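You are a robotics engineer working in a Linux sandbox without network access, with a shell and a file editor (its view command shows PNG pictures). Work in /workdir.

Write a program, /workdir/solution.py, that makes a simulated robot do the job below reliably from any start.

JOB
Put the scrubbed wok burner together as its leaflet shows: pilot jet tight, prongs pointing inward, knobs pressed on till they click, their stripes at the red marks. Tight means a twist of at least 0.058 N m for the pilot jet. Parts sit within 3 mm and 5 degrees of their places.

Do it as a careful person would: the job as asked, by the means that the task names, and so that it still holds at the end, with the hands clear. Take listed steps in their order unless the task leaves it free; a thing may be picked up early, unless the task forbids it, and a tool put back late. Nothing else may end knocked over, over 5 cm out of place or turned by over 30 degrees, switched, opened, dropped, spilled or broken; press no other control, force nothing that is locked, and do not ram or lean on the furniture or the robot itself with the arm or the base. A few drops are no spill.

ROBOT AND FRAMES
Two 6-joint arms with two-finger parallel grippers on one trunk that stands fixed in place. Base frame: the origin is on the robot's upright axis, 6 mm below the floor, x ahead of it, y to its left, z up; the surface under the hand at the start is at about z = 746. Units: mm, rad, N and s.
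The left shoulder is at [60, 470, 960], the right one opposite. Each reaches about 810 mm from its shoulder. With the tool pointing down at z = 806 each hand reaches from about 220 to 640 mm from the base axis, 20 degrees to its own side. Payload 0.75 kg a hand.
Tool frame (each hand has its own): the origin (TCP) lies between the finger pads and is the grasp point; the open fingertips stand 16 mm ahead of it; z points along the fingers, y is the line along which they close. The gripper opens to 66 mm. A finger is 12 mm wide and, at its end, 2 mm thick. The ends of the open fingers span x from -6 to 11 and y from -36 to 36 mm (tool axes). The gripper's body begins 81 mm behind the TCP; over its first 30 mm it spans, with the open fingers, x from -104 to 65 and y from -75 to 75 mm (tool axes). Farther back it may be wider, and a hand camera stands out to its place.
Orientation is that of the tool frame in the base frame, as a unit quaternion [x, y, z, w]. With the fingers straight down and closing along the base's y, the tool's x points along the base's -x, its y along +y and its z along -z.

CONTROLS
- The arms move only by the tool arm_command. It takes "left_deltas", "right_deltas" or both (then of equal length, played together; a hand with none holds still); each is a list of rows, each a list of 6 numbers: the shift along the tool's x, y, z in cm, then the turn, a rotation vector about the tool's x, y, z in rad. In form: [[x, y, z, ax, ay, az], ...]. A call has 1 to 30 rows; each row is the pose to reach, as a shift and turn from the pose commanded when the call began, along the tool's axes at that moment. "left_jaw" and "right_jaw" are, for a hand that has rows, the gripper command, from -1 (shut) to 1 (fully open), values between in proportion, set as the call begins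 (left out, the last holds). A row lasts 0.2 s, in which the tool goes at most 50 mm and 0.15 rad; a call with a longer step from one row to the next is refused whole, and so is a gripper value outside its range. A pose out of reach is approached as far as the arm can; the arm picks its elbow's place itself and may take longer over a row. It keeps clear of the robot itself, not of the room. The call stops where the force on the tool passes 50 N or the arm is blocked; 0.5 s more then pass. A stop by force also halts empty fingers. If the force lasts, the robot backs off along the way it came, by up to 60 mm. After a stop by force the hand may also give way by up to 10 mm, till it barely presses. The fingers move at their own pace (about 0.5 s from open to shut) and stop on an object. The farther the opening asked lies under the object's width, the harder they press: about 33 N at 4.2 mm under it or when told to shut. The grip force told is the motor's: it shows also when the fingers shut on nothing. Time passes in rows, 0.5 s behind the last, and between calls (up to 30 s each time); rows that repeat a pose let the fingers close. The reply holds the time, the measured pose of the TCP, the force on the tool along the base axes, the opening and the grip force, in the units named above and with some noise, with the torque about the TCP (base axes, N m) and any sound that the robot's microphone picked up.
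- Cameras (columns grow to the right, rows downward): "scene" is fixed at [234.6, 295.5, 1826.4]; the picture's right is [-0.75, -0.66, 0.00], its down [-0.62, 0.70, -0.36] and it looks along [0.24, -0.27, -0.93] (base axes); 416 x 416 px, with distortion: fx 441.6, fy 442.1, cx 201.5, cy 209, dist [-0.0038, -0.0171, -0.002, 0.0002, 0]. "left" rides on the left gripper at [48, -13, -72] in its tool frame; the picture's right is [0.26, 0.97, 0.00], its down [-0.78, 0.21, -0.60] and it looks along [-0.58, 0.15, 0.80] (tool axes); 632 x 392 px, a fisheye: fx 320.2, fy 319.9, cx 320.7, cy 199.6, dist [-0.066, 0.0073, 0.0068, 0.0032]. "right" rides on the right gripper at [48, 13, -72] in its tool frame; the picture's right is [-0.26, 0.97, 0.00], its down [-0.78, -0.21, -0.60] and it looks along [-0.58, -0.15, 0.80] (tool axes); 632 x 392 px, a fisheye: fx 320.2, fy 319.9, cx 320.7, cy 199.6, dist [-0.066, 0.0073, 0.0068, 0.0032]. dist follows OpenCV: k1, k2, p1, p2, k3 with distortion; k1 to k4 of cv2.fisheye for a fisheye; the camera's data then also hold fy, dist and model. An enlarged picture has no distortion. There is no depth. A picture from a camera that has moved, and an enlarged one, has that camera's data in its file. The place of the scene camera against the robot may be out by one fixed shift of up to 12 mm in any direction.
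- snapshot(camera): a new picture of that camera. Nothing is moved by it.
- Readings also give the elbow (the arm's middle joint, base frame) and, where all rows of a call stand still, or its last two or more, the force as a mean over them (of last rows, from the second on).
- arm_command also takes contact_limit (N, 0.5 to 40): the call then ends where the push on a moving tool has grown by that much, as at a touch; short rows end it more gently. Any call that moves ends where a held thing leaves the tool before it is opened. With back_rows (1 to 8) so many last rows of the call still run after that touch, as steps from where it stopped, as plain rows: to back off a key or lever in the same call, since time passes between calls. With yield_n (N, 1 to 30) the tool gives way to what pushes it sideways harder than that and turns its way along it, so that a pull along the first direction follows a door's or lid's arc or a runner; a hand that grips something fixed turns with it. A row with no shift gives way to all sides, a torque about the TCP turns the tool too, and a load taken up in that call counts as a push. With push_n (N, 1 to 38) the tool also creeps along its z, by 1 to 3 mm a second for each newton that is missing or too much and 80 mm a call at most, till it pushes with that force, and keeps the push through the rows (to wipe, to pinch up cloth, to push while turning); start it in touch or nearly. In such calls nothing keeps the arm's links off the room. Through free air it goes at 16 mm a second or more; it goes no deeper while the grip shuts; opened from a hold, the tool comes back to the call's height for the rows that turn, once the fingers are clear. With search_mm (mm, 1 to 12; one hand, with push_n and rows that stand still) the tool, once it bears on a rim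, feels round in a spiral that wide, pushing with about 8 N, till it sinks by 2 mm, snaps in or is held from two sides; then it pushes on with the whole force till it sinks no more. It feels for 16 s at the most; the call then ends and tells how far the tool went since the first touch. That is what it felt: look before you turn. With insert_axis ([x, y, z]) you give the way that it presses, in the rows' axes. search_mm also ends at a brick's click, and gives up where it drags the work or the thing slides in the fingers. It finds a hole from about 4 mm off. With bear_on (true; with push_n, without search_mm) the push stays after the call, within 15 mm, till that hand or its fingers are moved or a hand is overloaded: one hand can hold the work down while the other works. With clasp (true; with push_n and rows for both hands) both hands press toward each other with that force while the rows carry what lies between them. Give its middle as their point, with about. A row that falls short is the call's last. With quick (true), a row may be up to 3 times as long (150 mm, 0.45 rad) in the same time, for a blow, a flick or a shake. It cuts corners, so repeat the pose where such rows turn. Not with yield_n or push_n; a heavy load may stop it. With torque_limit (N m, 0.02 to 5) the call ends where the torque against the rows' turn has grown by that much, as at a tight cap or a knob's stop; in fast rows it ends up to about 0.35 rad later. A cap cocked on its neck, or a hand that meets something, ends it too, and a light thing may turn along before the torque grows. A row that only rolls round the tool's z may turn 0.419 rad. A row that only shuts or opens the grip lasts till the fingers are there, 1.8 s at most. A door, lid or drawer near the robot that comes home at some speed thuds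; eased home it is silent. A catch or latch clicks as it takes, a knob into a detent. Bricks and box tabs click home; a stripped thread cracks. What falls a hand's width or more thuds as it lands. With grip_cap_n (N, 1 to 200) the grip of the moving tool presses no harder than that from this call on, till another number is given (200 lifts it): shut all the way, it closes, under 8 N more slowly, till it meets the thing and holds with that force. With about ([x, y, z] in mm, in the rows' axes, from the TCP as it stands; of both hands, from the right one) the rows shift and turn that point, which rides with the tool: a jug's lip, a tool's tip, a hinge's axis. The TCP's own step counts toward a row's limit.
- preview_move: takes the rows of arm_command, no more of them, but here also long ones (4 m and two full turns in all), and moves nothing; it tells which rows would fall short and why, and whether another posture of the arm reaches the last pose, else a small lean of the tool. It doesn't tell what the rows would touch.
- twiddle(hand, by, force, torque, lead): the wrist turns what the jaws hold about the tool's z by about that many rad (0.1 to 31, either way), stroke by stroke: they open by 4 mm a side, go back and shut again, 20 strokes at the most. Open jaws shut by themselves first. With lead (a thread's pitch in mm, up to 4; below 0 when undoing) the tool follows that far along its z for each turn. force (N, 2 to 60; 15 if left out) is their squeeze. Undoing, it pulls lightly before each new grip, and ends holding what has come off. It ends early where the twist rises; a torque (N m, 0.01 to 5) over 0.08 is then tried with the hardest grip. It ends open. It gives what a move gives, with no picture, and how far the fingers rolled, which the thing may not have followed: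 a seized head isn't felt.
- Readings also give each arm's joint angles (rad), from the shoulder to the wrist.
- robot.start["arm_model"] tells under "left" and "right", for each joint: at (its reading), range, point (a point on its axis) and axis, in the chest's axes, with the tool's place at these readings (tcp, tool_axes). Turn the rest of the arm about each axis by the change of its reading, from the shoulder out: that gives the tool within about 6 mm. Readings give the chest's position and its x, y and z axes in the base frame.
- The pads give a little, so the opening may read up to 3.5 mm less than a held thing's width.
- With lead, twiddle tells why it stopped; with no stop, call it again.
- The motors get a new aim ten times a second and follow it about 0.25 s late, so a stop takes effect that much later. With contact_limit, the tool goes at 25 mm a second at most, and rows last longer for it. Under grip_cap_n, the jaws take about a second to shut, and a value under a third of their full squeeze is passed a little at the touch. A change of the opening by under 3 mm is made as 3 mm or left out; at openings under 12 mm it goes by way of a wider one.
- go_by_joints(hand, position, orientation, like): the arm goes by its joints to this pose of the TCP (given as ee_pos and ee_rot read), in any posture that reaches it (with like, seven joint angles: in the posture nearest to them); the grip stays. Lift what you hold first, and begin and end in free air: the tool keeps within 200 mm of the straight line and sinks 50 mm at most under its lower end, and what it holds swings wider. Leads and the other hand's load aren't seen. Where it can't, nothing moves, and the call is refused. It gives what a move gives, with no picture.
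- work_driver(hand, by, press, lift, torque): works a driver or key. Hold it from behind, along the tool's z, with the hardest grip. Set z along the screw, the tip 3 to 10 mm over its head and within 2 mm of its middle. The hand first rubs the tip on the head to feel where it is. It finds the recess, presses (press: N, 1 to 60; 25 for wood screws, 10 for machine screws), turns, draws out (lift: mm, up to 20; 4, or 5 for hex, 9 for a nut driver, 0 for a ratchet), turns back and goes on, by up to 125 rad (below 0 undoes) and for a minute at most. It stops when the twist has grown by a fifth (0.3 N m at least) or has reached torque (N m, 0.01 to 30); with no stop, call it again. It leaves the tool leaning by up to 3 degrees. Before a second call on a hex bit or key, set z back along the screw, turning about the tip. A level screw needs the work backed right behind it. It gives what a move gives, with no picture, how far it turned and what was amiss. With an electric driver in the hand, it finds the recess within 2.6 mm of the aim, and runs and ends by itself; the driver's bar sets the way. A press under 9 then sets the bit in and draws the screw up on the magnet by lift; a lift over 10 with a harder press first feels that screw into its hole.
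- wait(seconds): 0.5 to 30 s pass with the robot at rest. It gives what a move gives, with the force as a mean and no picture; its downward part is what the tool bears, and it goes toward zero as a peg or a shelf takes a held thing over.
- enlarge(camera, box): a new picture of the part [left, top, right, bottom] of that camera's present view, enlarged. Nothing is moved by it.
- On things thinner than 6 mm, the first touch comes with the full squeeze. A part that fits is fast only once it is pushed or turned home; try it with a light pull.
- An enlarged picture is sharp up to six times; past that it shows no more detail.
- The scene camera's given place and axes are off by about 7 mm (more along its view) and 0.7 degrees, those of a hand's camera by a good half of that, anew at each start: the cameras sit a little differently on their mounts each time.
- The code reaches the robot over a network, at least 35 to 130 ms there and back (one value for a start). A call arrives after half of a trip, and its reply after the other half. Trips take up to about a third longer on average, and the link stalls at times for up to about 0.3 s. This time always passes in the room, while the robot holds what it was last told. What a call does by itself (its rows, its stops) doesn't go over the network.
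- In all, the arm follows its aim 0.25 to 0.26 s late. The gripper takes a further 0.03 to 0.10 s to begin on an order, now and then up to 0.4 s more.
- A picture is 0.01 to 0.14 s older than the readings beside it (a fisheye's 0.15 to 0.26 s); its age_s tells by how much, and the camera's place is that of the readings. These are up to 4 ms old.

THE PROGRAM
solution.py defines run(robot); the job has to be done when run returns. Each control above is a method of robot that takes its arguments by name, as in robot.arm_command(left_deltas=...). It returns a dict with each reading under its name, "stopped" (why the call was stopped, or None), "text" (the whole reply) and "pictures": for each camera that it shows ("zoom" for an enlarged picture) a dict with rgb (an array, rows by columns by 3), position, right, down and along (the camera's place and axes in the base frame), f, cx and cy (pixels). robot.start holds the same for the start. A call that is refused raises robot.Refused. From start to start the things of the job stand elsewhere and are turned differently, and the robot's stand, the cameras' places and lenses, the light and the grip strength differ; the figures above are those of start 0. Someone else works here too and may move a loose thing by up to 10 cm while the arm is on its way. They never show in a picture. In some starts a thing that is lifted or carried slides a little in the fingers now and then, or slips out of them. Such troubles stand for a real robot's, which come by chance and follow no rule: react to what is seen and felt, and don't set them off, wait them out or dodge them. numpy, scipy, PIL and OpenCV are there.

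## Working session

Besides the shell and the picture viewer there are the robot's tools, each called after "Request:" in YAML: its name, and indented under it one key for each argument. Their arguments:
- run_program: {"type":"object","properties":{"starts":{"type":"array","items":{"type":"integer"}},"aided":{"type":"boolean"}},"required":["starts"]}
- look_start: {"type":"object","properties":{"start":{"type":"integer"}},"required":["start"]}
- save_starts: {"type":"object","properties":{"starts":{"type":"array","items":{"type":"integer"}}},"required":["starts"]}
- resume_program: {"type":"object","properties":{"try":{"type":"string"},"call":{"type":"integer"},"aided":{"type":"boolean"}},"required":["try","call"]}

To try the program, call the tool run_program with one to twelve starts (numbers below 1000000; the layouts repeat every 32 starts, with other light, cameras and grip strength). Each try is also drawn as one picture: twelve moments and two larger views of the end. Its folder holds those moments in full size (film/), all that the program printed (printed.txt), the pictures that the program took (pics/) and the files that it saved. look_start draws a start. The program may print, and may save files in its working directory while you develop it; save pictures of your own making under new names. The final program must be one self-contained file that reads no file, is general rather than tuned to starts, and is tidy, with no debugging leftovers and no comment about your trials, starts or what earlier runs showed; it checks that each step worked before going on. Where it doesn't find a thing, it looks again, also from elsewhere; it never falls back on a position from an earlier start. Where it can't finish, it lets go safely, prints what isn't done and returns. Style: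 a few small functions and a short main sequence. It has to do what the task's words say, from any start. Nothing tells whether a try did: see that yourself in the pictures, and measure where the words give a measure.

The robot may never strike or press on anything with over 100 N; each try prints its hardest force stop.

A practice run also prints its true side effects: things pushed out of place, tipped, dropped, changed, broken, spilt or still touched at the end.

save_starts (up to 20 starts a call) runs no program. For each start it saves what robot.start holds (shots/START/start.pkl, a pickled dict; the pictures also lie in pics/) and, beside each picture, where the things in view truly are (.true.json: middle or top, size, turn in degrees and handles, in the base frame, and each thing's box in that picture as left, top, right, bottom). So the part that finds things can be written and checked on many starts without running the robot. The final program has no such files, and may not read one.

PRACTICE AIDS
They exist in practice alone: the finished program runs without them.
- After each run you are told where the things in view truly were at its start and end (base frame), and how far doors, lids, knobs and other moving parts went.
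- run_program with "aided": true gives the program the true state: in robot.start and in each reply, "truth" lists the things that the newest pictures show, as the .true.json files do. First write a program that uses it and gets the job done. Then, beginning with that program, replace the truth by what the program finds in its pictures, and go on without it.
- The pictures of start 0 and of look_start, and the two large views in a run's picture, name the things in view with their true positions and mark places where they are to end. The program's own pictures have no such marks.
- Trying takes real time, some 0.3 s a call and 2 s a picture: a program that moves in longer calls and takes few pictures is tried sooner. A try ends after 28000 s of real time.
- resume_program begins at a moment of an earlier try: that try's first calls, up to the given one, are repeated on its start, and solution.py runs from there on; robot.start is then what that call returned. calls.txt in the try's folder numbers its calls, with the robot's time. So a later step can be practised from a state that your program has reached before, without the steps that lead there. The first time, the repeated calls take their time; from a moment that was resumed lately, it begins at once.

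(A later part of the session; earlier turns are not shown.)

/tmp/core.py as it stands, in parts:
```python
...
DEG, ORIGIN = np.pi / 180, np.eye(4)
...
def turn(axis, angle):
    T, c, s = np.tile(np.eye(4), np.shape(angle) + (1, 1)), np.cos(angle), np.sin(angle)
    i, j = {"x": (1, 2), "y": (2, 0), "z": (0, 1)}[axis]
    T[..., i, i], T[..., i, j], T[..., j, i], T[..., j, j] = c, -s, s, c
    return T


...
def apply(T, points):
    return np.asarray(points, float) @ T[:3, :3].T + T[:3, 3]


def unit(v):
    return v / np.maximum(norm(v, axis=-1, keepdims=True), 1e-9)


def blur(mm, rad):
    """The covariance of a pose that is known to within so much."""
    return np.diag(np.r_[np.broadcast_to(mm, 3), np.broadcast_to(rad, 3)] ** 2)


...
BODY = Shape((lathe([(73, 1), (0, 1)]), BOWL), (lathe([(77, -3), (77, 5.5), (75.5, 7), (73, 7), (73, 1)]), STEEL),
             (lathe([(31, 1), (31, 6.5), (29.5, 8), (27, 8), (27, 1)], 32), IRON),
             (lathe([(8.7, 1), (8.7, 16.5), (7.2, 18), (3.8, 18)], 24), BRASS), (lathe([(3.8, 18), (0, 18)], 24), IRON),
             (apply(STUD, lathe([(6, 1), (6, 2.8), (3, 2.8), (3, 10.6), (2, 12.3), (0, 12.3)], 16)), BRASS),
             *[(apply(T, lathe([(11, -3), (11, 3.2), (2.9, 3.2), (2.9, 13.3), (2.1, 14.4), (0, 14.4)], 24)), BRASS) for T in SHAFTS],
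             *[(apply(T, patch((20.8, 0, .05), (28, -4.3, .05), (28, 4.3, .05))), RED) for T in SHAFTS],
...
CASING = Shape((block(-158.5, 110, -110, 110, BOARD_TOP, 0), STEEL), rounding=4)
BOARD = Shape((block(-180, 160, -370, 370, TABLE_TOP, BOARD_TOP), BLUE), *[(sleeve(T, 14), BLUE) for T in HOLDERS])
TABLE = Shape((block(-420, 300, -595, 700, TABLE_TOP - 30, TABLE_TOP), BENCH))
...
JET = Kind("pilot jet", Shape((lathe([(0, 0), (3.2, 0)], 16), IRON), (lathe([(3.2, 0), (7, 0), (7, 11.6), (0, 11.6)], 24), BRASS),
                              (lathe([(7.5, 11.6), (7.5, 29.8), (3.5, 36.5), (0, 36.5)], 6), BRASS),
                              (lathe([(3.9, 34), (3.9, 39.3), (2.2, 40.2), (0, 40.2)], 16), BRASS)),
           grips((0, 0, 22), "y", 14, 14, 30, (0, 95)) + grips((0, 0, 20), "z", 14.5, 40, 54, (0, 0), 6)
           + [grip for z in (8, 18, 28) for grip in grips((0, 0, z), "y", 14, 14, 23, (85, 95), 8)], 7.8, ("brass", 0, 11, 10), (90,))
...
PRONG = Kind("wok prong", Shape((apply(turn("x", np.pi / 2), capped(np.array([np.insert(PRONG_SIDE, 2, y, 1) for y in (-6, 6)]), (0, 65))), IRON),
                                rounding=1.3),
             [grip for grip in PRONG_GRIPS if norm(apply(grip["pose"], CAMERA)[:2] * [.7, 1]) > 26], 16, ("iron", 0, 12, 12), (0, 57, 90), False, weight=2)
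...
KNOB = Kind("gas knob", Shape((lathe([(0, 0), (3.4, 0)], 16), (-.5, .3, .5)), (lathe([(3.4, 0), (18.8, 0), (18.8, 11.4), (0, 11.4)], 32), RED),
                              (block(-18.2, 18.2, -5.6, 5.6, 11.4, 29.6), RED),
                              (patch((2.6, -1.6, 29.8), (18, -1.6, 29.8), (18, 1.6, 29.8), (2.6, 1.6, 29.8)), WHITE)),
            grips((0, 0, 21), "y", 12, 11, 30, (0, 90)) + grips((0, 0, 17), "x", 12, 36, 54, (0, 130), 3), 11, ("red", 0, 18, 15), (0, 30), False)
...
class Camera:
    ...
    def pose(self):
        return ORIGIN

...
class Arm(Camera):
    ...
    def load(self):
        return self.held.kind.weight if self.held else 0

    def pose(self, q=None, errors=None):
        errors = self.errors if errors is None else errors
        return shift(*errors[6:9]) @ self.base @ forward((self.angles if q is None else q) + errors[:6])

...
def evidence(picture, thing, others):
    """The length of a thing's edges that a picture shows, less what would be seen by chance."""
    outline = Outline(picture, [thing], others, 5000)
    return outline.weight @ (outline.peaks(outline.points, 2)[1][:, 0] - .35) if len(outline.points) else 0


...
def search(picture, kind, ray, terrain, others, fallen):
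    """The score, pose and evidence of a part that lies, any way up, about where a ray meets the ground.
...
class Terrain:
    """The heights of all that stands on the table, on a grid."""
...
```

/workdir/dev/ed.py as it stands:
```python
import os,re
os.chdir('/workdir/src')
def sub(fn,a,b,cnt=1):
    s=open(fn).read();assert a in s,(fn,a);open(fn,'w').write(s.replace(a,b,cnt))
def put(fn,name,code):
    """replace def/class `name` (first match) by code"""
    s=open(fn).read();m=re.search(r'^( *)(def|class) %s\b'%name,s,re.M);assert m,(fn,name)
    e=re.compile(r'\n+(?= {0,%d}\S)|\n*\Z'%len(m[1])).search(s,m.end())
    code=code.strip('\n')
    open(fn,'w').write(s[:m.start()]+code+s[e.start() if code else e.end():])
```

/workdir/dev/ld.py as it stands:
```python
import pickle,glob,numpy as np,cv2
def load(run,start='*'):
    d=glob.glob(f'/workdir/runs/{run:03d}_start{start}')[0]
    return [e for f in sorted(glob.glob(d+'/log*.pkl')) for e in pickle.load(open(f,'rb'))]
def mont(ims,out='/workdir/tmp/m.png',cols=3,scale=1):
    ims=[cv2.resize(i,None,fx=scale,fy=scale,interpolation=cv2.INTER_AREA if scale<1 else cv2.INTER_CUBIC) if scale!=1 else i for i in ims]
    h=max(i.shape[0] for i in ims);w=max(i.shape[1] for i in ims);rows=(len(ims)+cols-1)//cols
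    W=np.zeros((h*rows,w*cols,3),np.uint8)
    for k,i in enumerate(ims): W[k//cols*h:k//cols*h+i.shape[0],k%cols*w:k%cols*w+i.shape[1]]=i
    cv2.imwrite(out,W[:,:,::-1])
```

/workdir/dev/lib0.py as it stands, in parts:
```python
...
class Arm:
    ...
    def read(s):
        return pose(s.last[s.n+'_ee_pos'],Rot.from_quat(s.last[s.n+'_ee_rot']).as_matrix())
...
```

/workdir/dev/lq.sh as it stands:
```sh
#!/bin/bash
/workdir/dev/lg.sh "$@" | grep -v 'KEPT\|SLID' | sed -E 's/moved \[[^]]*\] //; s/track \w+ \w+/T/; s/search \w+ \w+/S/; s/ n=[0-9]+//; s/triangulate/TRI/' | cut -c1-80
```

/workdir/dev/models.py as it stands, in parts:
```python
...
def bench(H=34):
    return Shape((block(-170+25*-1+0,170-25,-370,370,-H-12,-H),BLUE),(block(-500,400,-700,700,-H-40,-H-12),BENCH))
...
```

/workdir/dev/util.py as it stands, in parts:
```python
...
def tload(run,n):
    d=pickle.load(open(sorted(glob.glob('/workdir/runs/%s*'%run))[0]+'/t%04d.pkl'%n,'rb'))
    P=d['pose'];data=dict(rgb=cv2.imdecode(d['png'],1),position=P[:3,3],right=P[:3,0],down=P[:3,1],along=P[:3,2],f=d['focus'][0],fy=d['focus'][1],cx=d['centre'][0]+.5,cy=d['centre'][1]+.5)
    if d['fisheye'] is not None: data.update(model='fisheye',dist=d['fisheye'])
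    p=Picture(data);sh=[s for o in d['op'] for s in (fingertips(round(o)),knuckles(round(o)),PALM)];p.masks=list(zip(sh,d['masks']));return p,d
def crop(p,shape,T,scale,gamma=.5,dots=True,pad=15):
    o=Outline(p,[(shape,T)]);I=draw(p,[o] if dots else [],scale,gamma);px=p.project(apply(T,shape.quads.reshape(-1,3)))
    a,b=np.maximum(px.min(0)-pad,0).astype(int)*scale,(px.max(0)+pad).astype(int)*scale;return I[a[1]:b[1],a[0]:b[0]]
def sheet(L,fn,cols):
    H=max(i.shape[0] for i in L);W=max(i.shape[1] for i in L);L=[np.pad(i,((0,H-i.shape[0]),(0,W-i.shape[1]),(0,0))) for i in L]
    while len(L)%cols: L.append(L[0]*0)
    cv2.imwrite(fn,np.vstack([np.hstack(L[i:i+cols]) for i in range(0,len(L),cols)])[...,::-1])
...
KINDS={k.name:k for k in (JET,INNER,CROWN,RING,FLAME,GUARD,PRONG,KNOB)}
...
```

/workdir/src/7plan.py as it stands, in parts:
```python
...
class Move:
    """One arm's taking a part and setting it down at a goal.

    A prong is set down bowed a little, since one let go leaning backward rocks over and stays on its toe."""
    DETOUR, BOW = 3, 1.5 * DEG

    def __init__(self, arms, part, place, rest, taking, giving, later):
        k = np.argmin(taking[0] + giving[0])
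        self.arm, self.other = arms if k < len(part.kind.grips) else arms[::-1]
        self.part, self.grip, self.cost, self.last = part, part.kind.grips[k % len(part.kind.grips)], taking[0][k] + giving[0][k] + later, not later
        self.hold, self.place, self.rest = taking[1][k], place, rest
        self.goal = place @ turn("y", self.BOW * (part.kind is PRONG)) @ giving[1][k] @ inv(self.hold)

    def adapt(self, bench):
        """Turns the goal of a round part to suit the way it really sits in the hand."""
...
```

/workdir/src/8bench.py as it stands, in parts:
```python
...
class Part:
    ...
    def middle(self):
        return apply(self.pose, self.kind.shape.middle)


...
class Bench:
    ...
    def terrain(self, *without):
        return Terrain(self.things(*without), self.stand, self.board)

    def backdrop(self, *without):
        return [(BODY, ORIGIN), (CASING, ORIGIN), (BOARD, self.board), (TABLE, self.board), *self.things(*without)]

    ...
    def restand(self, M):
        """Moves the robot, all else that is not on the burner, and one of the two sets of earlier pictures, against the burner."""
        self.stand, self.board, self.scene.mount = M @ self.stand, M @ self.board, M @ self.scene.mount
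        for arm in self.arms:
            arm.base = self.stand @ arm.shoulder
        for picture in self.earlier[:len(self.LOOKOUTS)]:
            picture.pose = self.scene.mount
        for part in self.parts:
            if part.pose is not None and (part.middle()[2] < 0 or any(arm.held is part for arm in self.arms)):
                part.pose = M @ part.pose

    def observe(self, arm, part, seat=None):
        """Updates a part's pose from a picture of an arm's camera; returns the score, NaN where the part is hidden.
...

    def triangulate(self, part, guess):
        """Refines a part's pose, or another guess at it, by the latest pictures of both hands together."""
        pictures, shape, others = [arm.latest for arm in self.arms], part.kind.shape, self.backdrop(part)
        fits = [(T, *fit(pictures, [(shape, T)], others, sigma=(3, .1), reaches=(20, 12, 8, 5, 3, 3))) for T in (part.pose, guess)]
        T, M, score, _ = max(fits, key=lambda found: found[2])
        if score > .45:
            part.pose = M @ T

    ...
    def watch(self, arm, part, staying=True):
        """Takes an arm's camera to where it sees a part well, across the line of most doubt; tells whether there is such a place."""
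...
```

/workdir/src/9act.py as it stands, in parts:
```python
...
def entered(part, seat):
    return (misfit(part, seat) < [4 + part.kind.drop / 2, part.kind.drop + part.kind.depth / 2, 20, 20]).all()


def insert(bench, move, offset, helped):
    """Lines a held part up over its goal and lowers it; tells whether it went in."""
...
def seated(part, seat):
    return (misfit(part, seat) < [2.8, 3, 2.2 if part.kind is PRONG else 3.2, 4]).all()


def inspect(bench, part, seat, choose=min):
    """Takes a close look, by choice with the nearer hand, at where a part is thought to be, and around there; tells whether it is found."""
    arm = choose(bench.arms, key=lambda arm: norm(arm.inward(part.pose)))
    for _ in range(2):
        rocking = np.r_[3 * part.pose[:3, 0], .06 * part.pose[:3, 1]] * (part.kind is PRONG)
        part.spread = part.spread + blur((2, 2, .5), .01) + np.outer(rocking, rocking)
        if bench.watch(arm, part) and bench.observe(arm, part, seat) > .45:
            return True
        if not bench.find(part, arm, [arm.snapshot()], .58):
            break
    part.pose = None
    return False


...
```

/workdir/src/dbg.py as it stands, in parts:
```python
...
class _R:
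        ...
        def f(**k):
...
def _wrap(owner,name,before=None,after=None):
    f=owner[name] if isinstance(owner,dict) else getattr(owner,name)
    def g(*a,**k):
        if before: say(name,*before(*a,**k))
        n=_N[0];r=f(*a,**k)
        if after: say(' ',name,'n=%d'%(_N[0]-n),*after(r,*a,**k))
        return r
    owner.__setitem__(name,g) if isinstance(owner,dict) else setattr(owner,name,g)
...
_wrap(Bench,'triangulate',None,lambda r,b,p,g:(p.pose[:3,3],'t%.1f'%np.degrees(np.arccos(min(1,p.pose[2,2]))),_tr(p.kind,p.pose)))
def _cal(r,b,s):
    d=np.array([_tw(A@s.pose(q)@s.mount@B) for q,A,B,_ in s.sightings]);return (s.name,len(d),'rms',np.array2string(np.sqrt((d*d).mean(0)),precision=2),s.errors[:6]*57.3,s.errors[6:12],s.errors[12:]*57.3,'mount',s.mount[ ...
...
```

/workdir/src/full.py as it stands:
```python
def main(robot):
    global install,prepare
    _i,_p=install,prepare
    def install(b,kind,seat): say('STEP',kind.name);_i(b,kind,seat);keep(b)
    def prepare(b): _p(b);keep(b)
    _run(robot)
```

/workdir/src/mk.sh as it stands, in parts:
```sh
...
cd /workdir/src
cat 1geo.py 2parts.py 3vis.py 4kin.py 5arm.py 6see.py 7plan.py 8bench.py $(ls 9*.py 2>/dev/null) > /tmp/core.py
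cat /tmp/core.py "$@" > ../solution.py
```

```bash
cd /workdir; cat > /tmp/e.py <<'E'
import sys;sys.path.insert(0,'/workdir/dev')
from ed import *
sub('7plan.py','''    A prong is set down bowed a little, since one let go leaning backward rocks over and stays on its toe."""
    DETOUR, BOW = 3, 1.5 * DEG
''','''    A prong is set down bowed a little, since one let go leaning backward rocks over and stays on its toe.
    A knob is set down turned a little, since the yielding wrist twists it back as it presses."""
    DETOUR, BOW, TWIST = 3, 1.5 * DEG, 1 * DEG
''')
sub('7plan.py','''        self.goal = place @ turn("y", self.BOW * (part.kind is PRONG)) @ giving[1][k] @ inv(self.hold)
''','''        allowance = {PRONG: turn("y", self.BOW), KNOB: turn("z", -self.TWIST * self.arm.side)}.get(part.kind, ORIGIN)
        self.goal = place @ allowance @ giving[1][k] @ inv(self.hold)
''')
sub('9act.py','''[2.8, 3, 2.2 if part.kind is PRONG else 3.2, 4]''','''([2.8, 3, 2.2, 4] if part.kind is PRONG else [3.2, 3, 3.2, 6])''')
E
python3 /tmp/e.py; src/mk.sh dbg.py full.py; dev/lq.sh 043_start52 60 150 | grep -v 'lock' | cut -c1-75 | head -40
```

```text
[60] STEP pilot jet
[63] T 0.50 at [-116.1 -119.3 -40.1] t49.9 truth[6.7 1.2 -9.9] t90
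[63] seated False [130.2 -44.6 49.9 0.]
[63] pick pilot jet right slant 35 up w 14 op 65.9 cost 1.0 last [-64. 0. 4
[66] T 0.43 at [-117.2 -117.6 -40.3] t50.8 truth[5.9 -0.1 -9.4] t90
[75] lower False F 1.2/0.2 [-0.9 -0. -0.5] [-0.1 -0. -0.1]
[77] jaws 0 0.0 25.9
[77] MISHAP the grip missed
[79] jaws 75.9 65.9 0.1
[82] jaws 10.0 9.9 0.0
[86] T 0.54 at [-117.9 -113.7 -41.1] t56.0 truth[7.7 -2.9 -7.2] t90
[86] seated False [125.8 -45.6 56. 0.]
[86] pick pilot jet right slant 40 up w 14 op 65.9 cost 1.5 last [-64. 0. 4
[89] T 0.36 at [-116.9 -115.9 -42.1] t50.0 truth[6.4 -1.9 -7.8] t90
[92] T 0.58 at [-115.4 -112.1 -45.4] t55.5 truth[5.9 -4.7 -3.] t90
[102] lower False F 0.5/1.8 [-0.7 -0.4 -1.3] [-0.2 -0.1 -0.1]
[110] lower False F 0.7/0.9 [0.9 0.1 -0.2] [0.3 -0.3 -0.1]
[112] jaws 0 8.8 33.1
[112] carry pilot jet right slant 40 up w 14 op 8.8 cost 1.5 last [-64. 0. 
[114] T 0.60 at [-114.5 -119. 16.7] t66.9 truth[-0.6 3.3 0.4] t92
[117] T 0.55 at [-62. 0.2 47.2] t4.1 truth[-2.2 0.7 -2.2] t25
[119] T 0.59 at [-64.7 -0.4 24.5] t3.6 truth[-2.1 0.7 -0.6] t30
[124] lower False F 1.0/0.3 [-0.1 0.8 0.6] [0. 0.1 0.2]
[128] feel False F 5.3 [-64.8 3.1 7.7]
[130] T 0.53 at [-63.9 3.7 8.] t1.2 truth[-3. 1.1 -1.1] t26
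[130] insert True [3.7 3.5 1.2 0.]
[132] jaws 18.5 18.6 0.0
[134] T 0.24 at [-63.6 -0.4 4.5] t0.7 truth[15.2 18.9 -17.6] t92
[139] T 0.31 at [-68.7 0.9 2.9] t0.6 truth[20.4 17.8 -16.] t92
[141] S 0.42 [-14.1 4.8 22.] t89 truth[-50.5 1.8 -15.2] t92
[142] S 0.23 [-129. 57.7 4.3] t35 truth[81.2 -50.6 -13.8] t92
[143] S 0.66 [-67.8 29.3 10.6] t93 truth[0.9 -2.5 -2.5] t92
[144] T 0.75 at [-68.5 29.5 10.7] t93.1 truth[1.5 -2.8 -2.6] t92
[144] seated False [29.8 6.2 93.1 0.]
[144] pick pilot jet left slant 95 up w 14 op 65.9 cost 11.5 stand [-260. 8
[147] T 0.80 at [-67.2 26.3 8.2] t92.4 truth[0.1 0. -0.4] t92
```

```bash
cd /workdir; grep 'search pilot' runs/043_start52/log.txt | head -8 | cut -c1-110; cd dev; cat > kn.py <<'E'
from util import *
L=[]
n=int(re.search(r'\[(\d+)\] +search pilot',open('/workdir/runs/043_start52/log.txt').read())[1]);L.append(cv2.imread('/workdir/runs/043_start52/o%04d.jpg'%n)[...,::-1])
for n in (63,66,92,114,117,119,130):
    p,d=tload('043_start52',n);I=crop(p,JET.shape,d['result'][1],3,.7,pad=35);L.append(cv2.resize(I,None,fx=380/max(I.shape),fy=380/max(I.shape)))
sheet(L,'/workdir/tmp/b.png',4)
E
OMP_NUM_THREADS=1 python3 kn.py
```

```text
[21]   search pilot jet 0.59 [-120.4 -117.2  -39.4] t43 truth[  2.9  -3.7 -12.3] t90
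[22]   search pilot jet none
[23]   search pilot jet none
[24]   search pilot jet 0.60 [ -15.2 -385.5  -21.8] t64 truth[-99.4 234.3 -23.9] t90
[25]   search pilot jet none
[26]   search pilot jet 0.60 [ -88.  -342.7  -25.3] t52 truth[-21.4 225.1 -24.2] t90
[141]   search pilot jet 0.42 [-14.1   4.8  22. ] t89 truth[-50.5   1.8 -15.2] t92
[142]   search pilot jet 0.23 [-129.    57.7    4.3] t35 truth[ 81.2 -50.6 -13.8] t92
```

View /workdir/tmp/b.png

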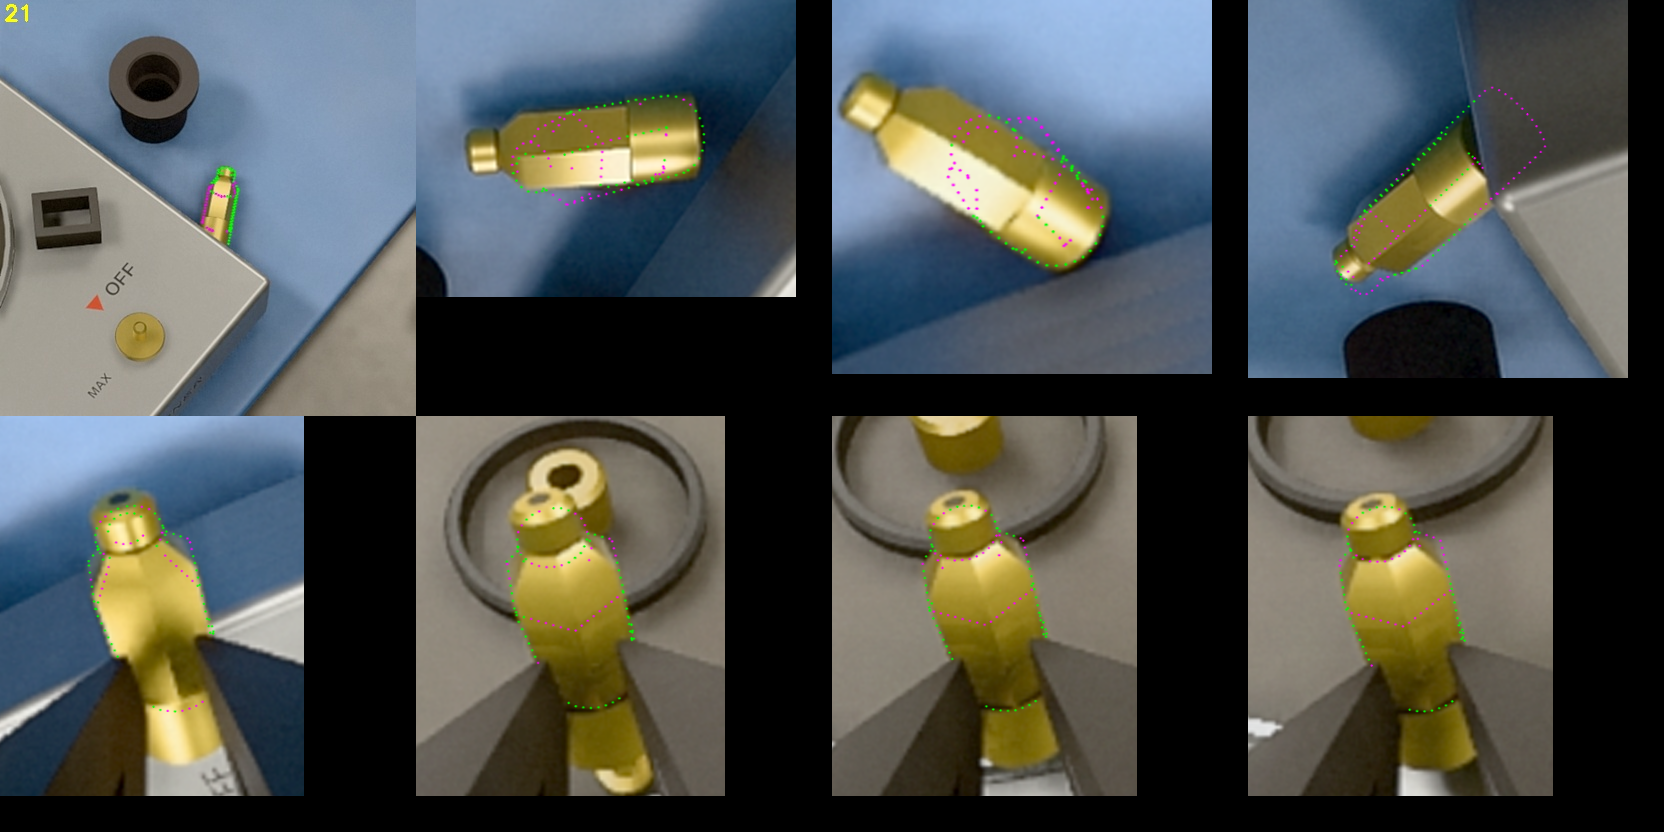

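```bash
cd /workdir; grep -q 'def rethink' src/8bench.py || { cat > /tmp/e.py <<'E'
import sys;sys.path.insert(0,'/workdir/dev')
from ed import *
sub('8bench.py','''    def triangulate(self''','''    def rethink(self, arm, part):
        """Searches an arm's latest picture afresh for a part that fits it poorly; tells whether another pose fits clearly better."""
        picture, others = arm.latest, self.backdrop(part)
        score, T, length = search(picture, part.kind, unit(part.middle() - picture.pose[:3, 3]), self.terrain(part), others, part.fallen)
        if better := score > .58 and length > 1.15 * evidence(picture, (part.kind.shape, part.pose), others):
            part.pose, part.spread = T, blur(2, .05)
        return better

    def triangulate(self''')
sub('9act.py','''        if bench.watch(arm, part) and bench.observe(arm, part, seat) > .45:
            return True
''','''        score = bench.observe(arm, part, seat) if bench.watch(arm, part) else np.nan
        if (score < .65 and not entered(part, seat) and bench.rethink(arm, part)) or score > .45:
            return True
''')
sub('dbg.py',"def _cal(","_wrap(Bench,'rethink',None,lambda r,*a:(r,))\ndef _cal(")
E
python3 /tmp/e.py; }; src/mk.sh dbg.py full.py; cd dev; cat > rt.py <<'E'
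from util import *
from multiprocessing import Pool
import os
S=[]
for D in sorted(glob.glob('/workdir/runs/039*')+glob.glob('/workdir/runs/04[013]*')):
    L=[l for l in open(D+'/log.txt') if 'lock' not in l and 'SLID' not in l]
    for a,b,c in zip(L,L[1:],L[2:]):
        m=re.match(r'\[(\d+)\] +track (\w+ \w+) (\S+) .*truth\[(.*)\] t(\d+)',a)
        if m and 'seated' in b and '] pick' in c and float(m[3])<.65: S.append((os.path.basename(D),int(m[1]),m[2],float(m[3]),np.array(m[4].split(),float),int(m[5])))
def one(o):
    run,n,kn,sc,off,tilt=o;p,d=tload(run+'/',n) if 0 else tl(run,n);K=KINDS[kn];T=d['result'][1]
    ks=sorted(glob.glob('/workdir/runs/%s/k*.pkl'%run));k=pickle.load(open(min(ks,key=lambda f:abs(int(f[-8:-4])-n)),'rb'))
    known=[(KINDS[a].shape,P) for a,P in d['others']];ter=Terrain(known,k['arms'][0]['base']@inv(k['arms'][0]['shoulder']),k['board']);oth=[(BODY,ORIGIN),(CASING,ORIGIN),(BOARD,k['board']),(TABLE,k['board']),*known]
    mid=apply(T,K.shape.middle);t=time.process_time();s,T2,l=search(p,K,unit(mid-p.pose[:3,3]),ter,oth,False);e=evidence(p,(K.shape,T),oth)
    if T2 is None: return '%s %d %s none'%(run,n,kn)
    return '%s %d %s %.2f err %.1f t%.0f/%d -> %.2f ratio %.2f err %.1f t%.0f %s %.0fs'%(run[1:].replace('start',''),n,kn[-5:],sc,norm(off),np.degrees(np.arccos(min(1,T[2,2]))),tilt,s,l/e,norm(mid+off-apply(T2,K.shape.middle)),np.degrees(np.arccos(min(1,T2[2,2]))),'TAKEN' if s>.58 and l>1.15*e else '',time.process_time()-t)
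import util
def tl(run,n):
    g=util.glob.glob
    class G: glob=staticmethod(lambda x:['/workdir/runs/'+run])
    o=util.glob;util.glob=G
    try: return tload(run,n)
    finally: util.glob=o
print(len(S))
with Pool(2) as P:
    R=P.map(one,S,1)
for r,o in zip(R,S):
    if 'TAKEN' in r or norm(o[4])>4: print(r)
E
time OMP_NUM_THREADS=1 timeout 570 python3 rt.py
```

```text
18
39_9 140 t jet 0.60 err 7.1 t12/19 -> 0.74 ratio 1.45 err 5.2 t31 TAKEN 1s
040_start9 404 inner burner none
43_45 936  knob 0.62 err 2.1 t3/0 -> 0.86 ratio 1.80 err 2.0 t0 TAKEN 1s
43_52 63 t jet 0.50 err 12.0 t50/90 -> 0.88 ratio 2.68 err 1.4 t94 TAKEN 0s
43_52 86 t jet 0.54 err 10.9 t56/90 -> 0.71 ratio 2.81 err 1.4 t85 TAKEN 0s
43_61 818 prong 0.57 err 31.4 t5/11 -> 0.90 ratio 1.92 err 2.2 t10 TAKEN 3s
real	0m16.334s
user	0m28.695s
sys	0m0.261s
```

```bash
cd /workdir; rm -rf tmp/src_bak9; cp -r src tmp/src_bak9; python3 -c "import ast;ast.parse(open('solution.py').read())"
```

```text
(no output)
```

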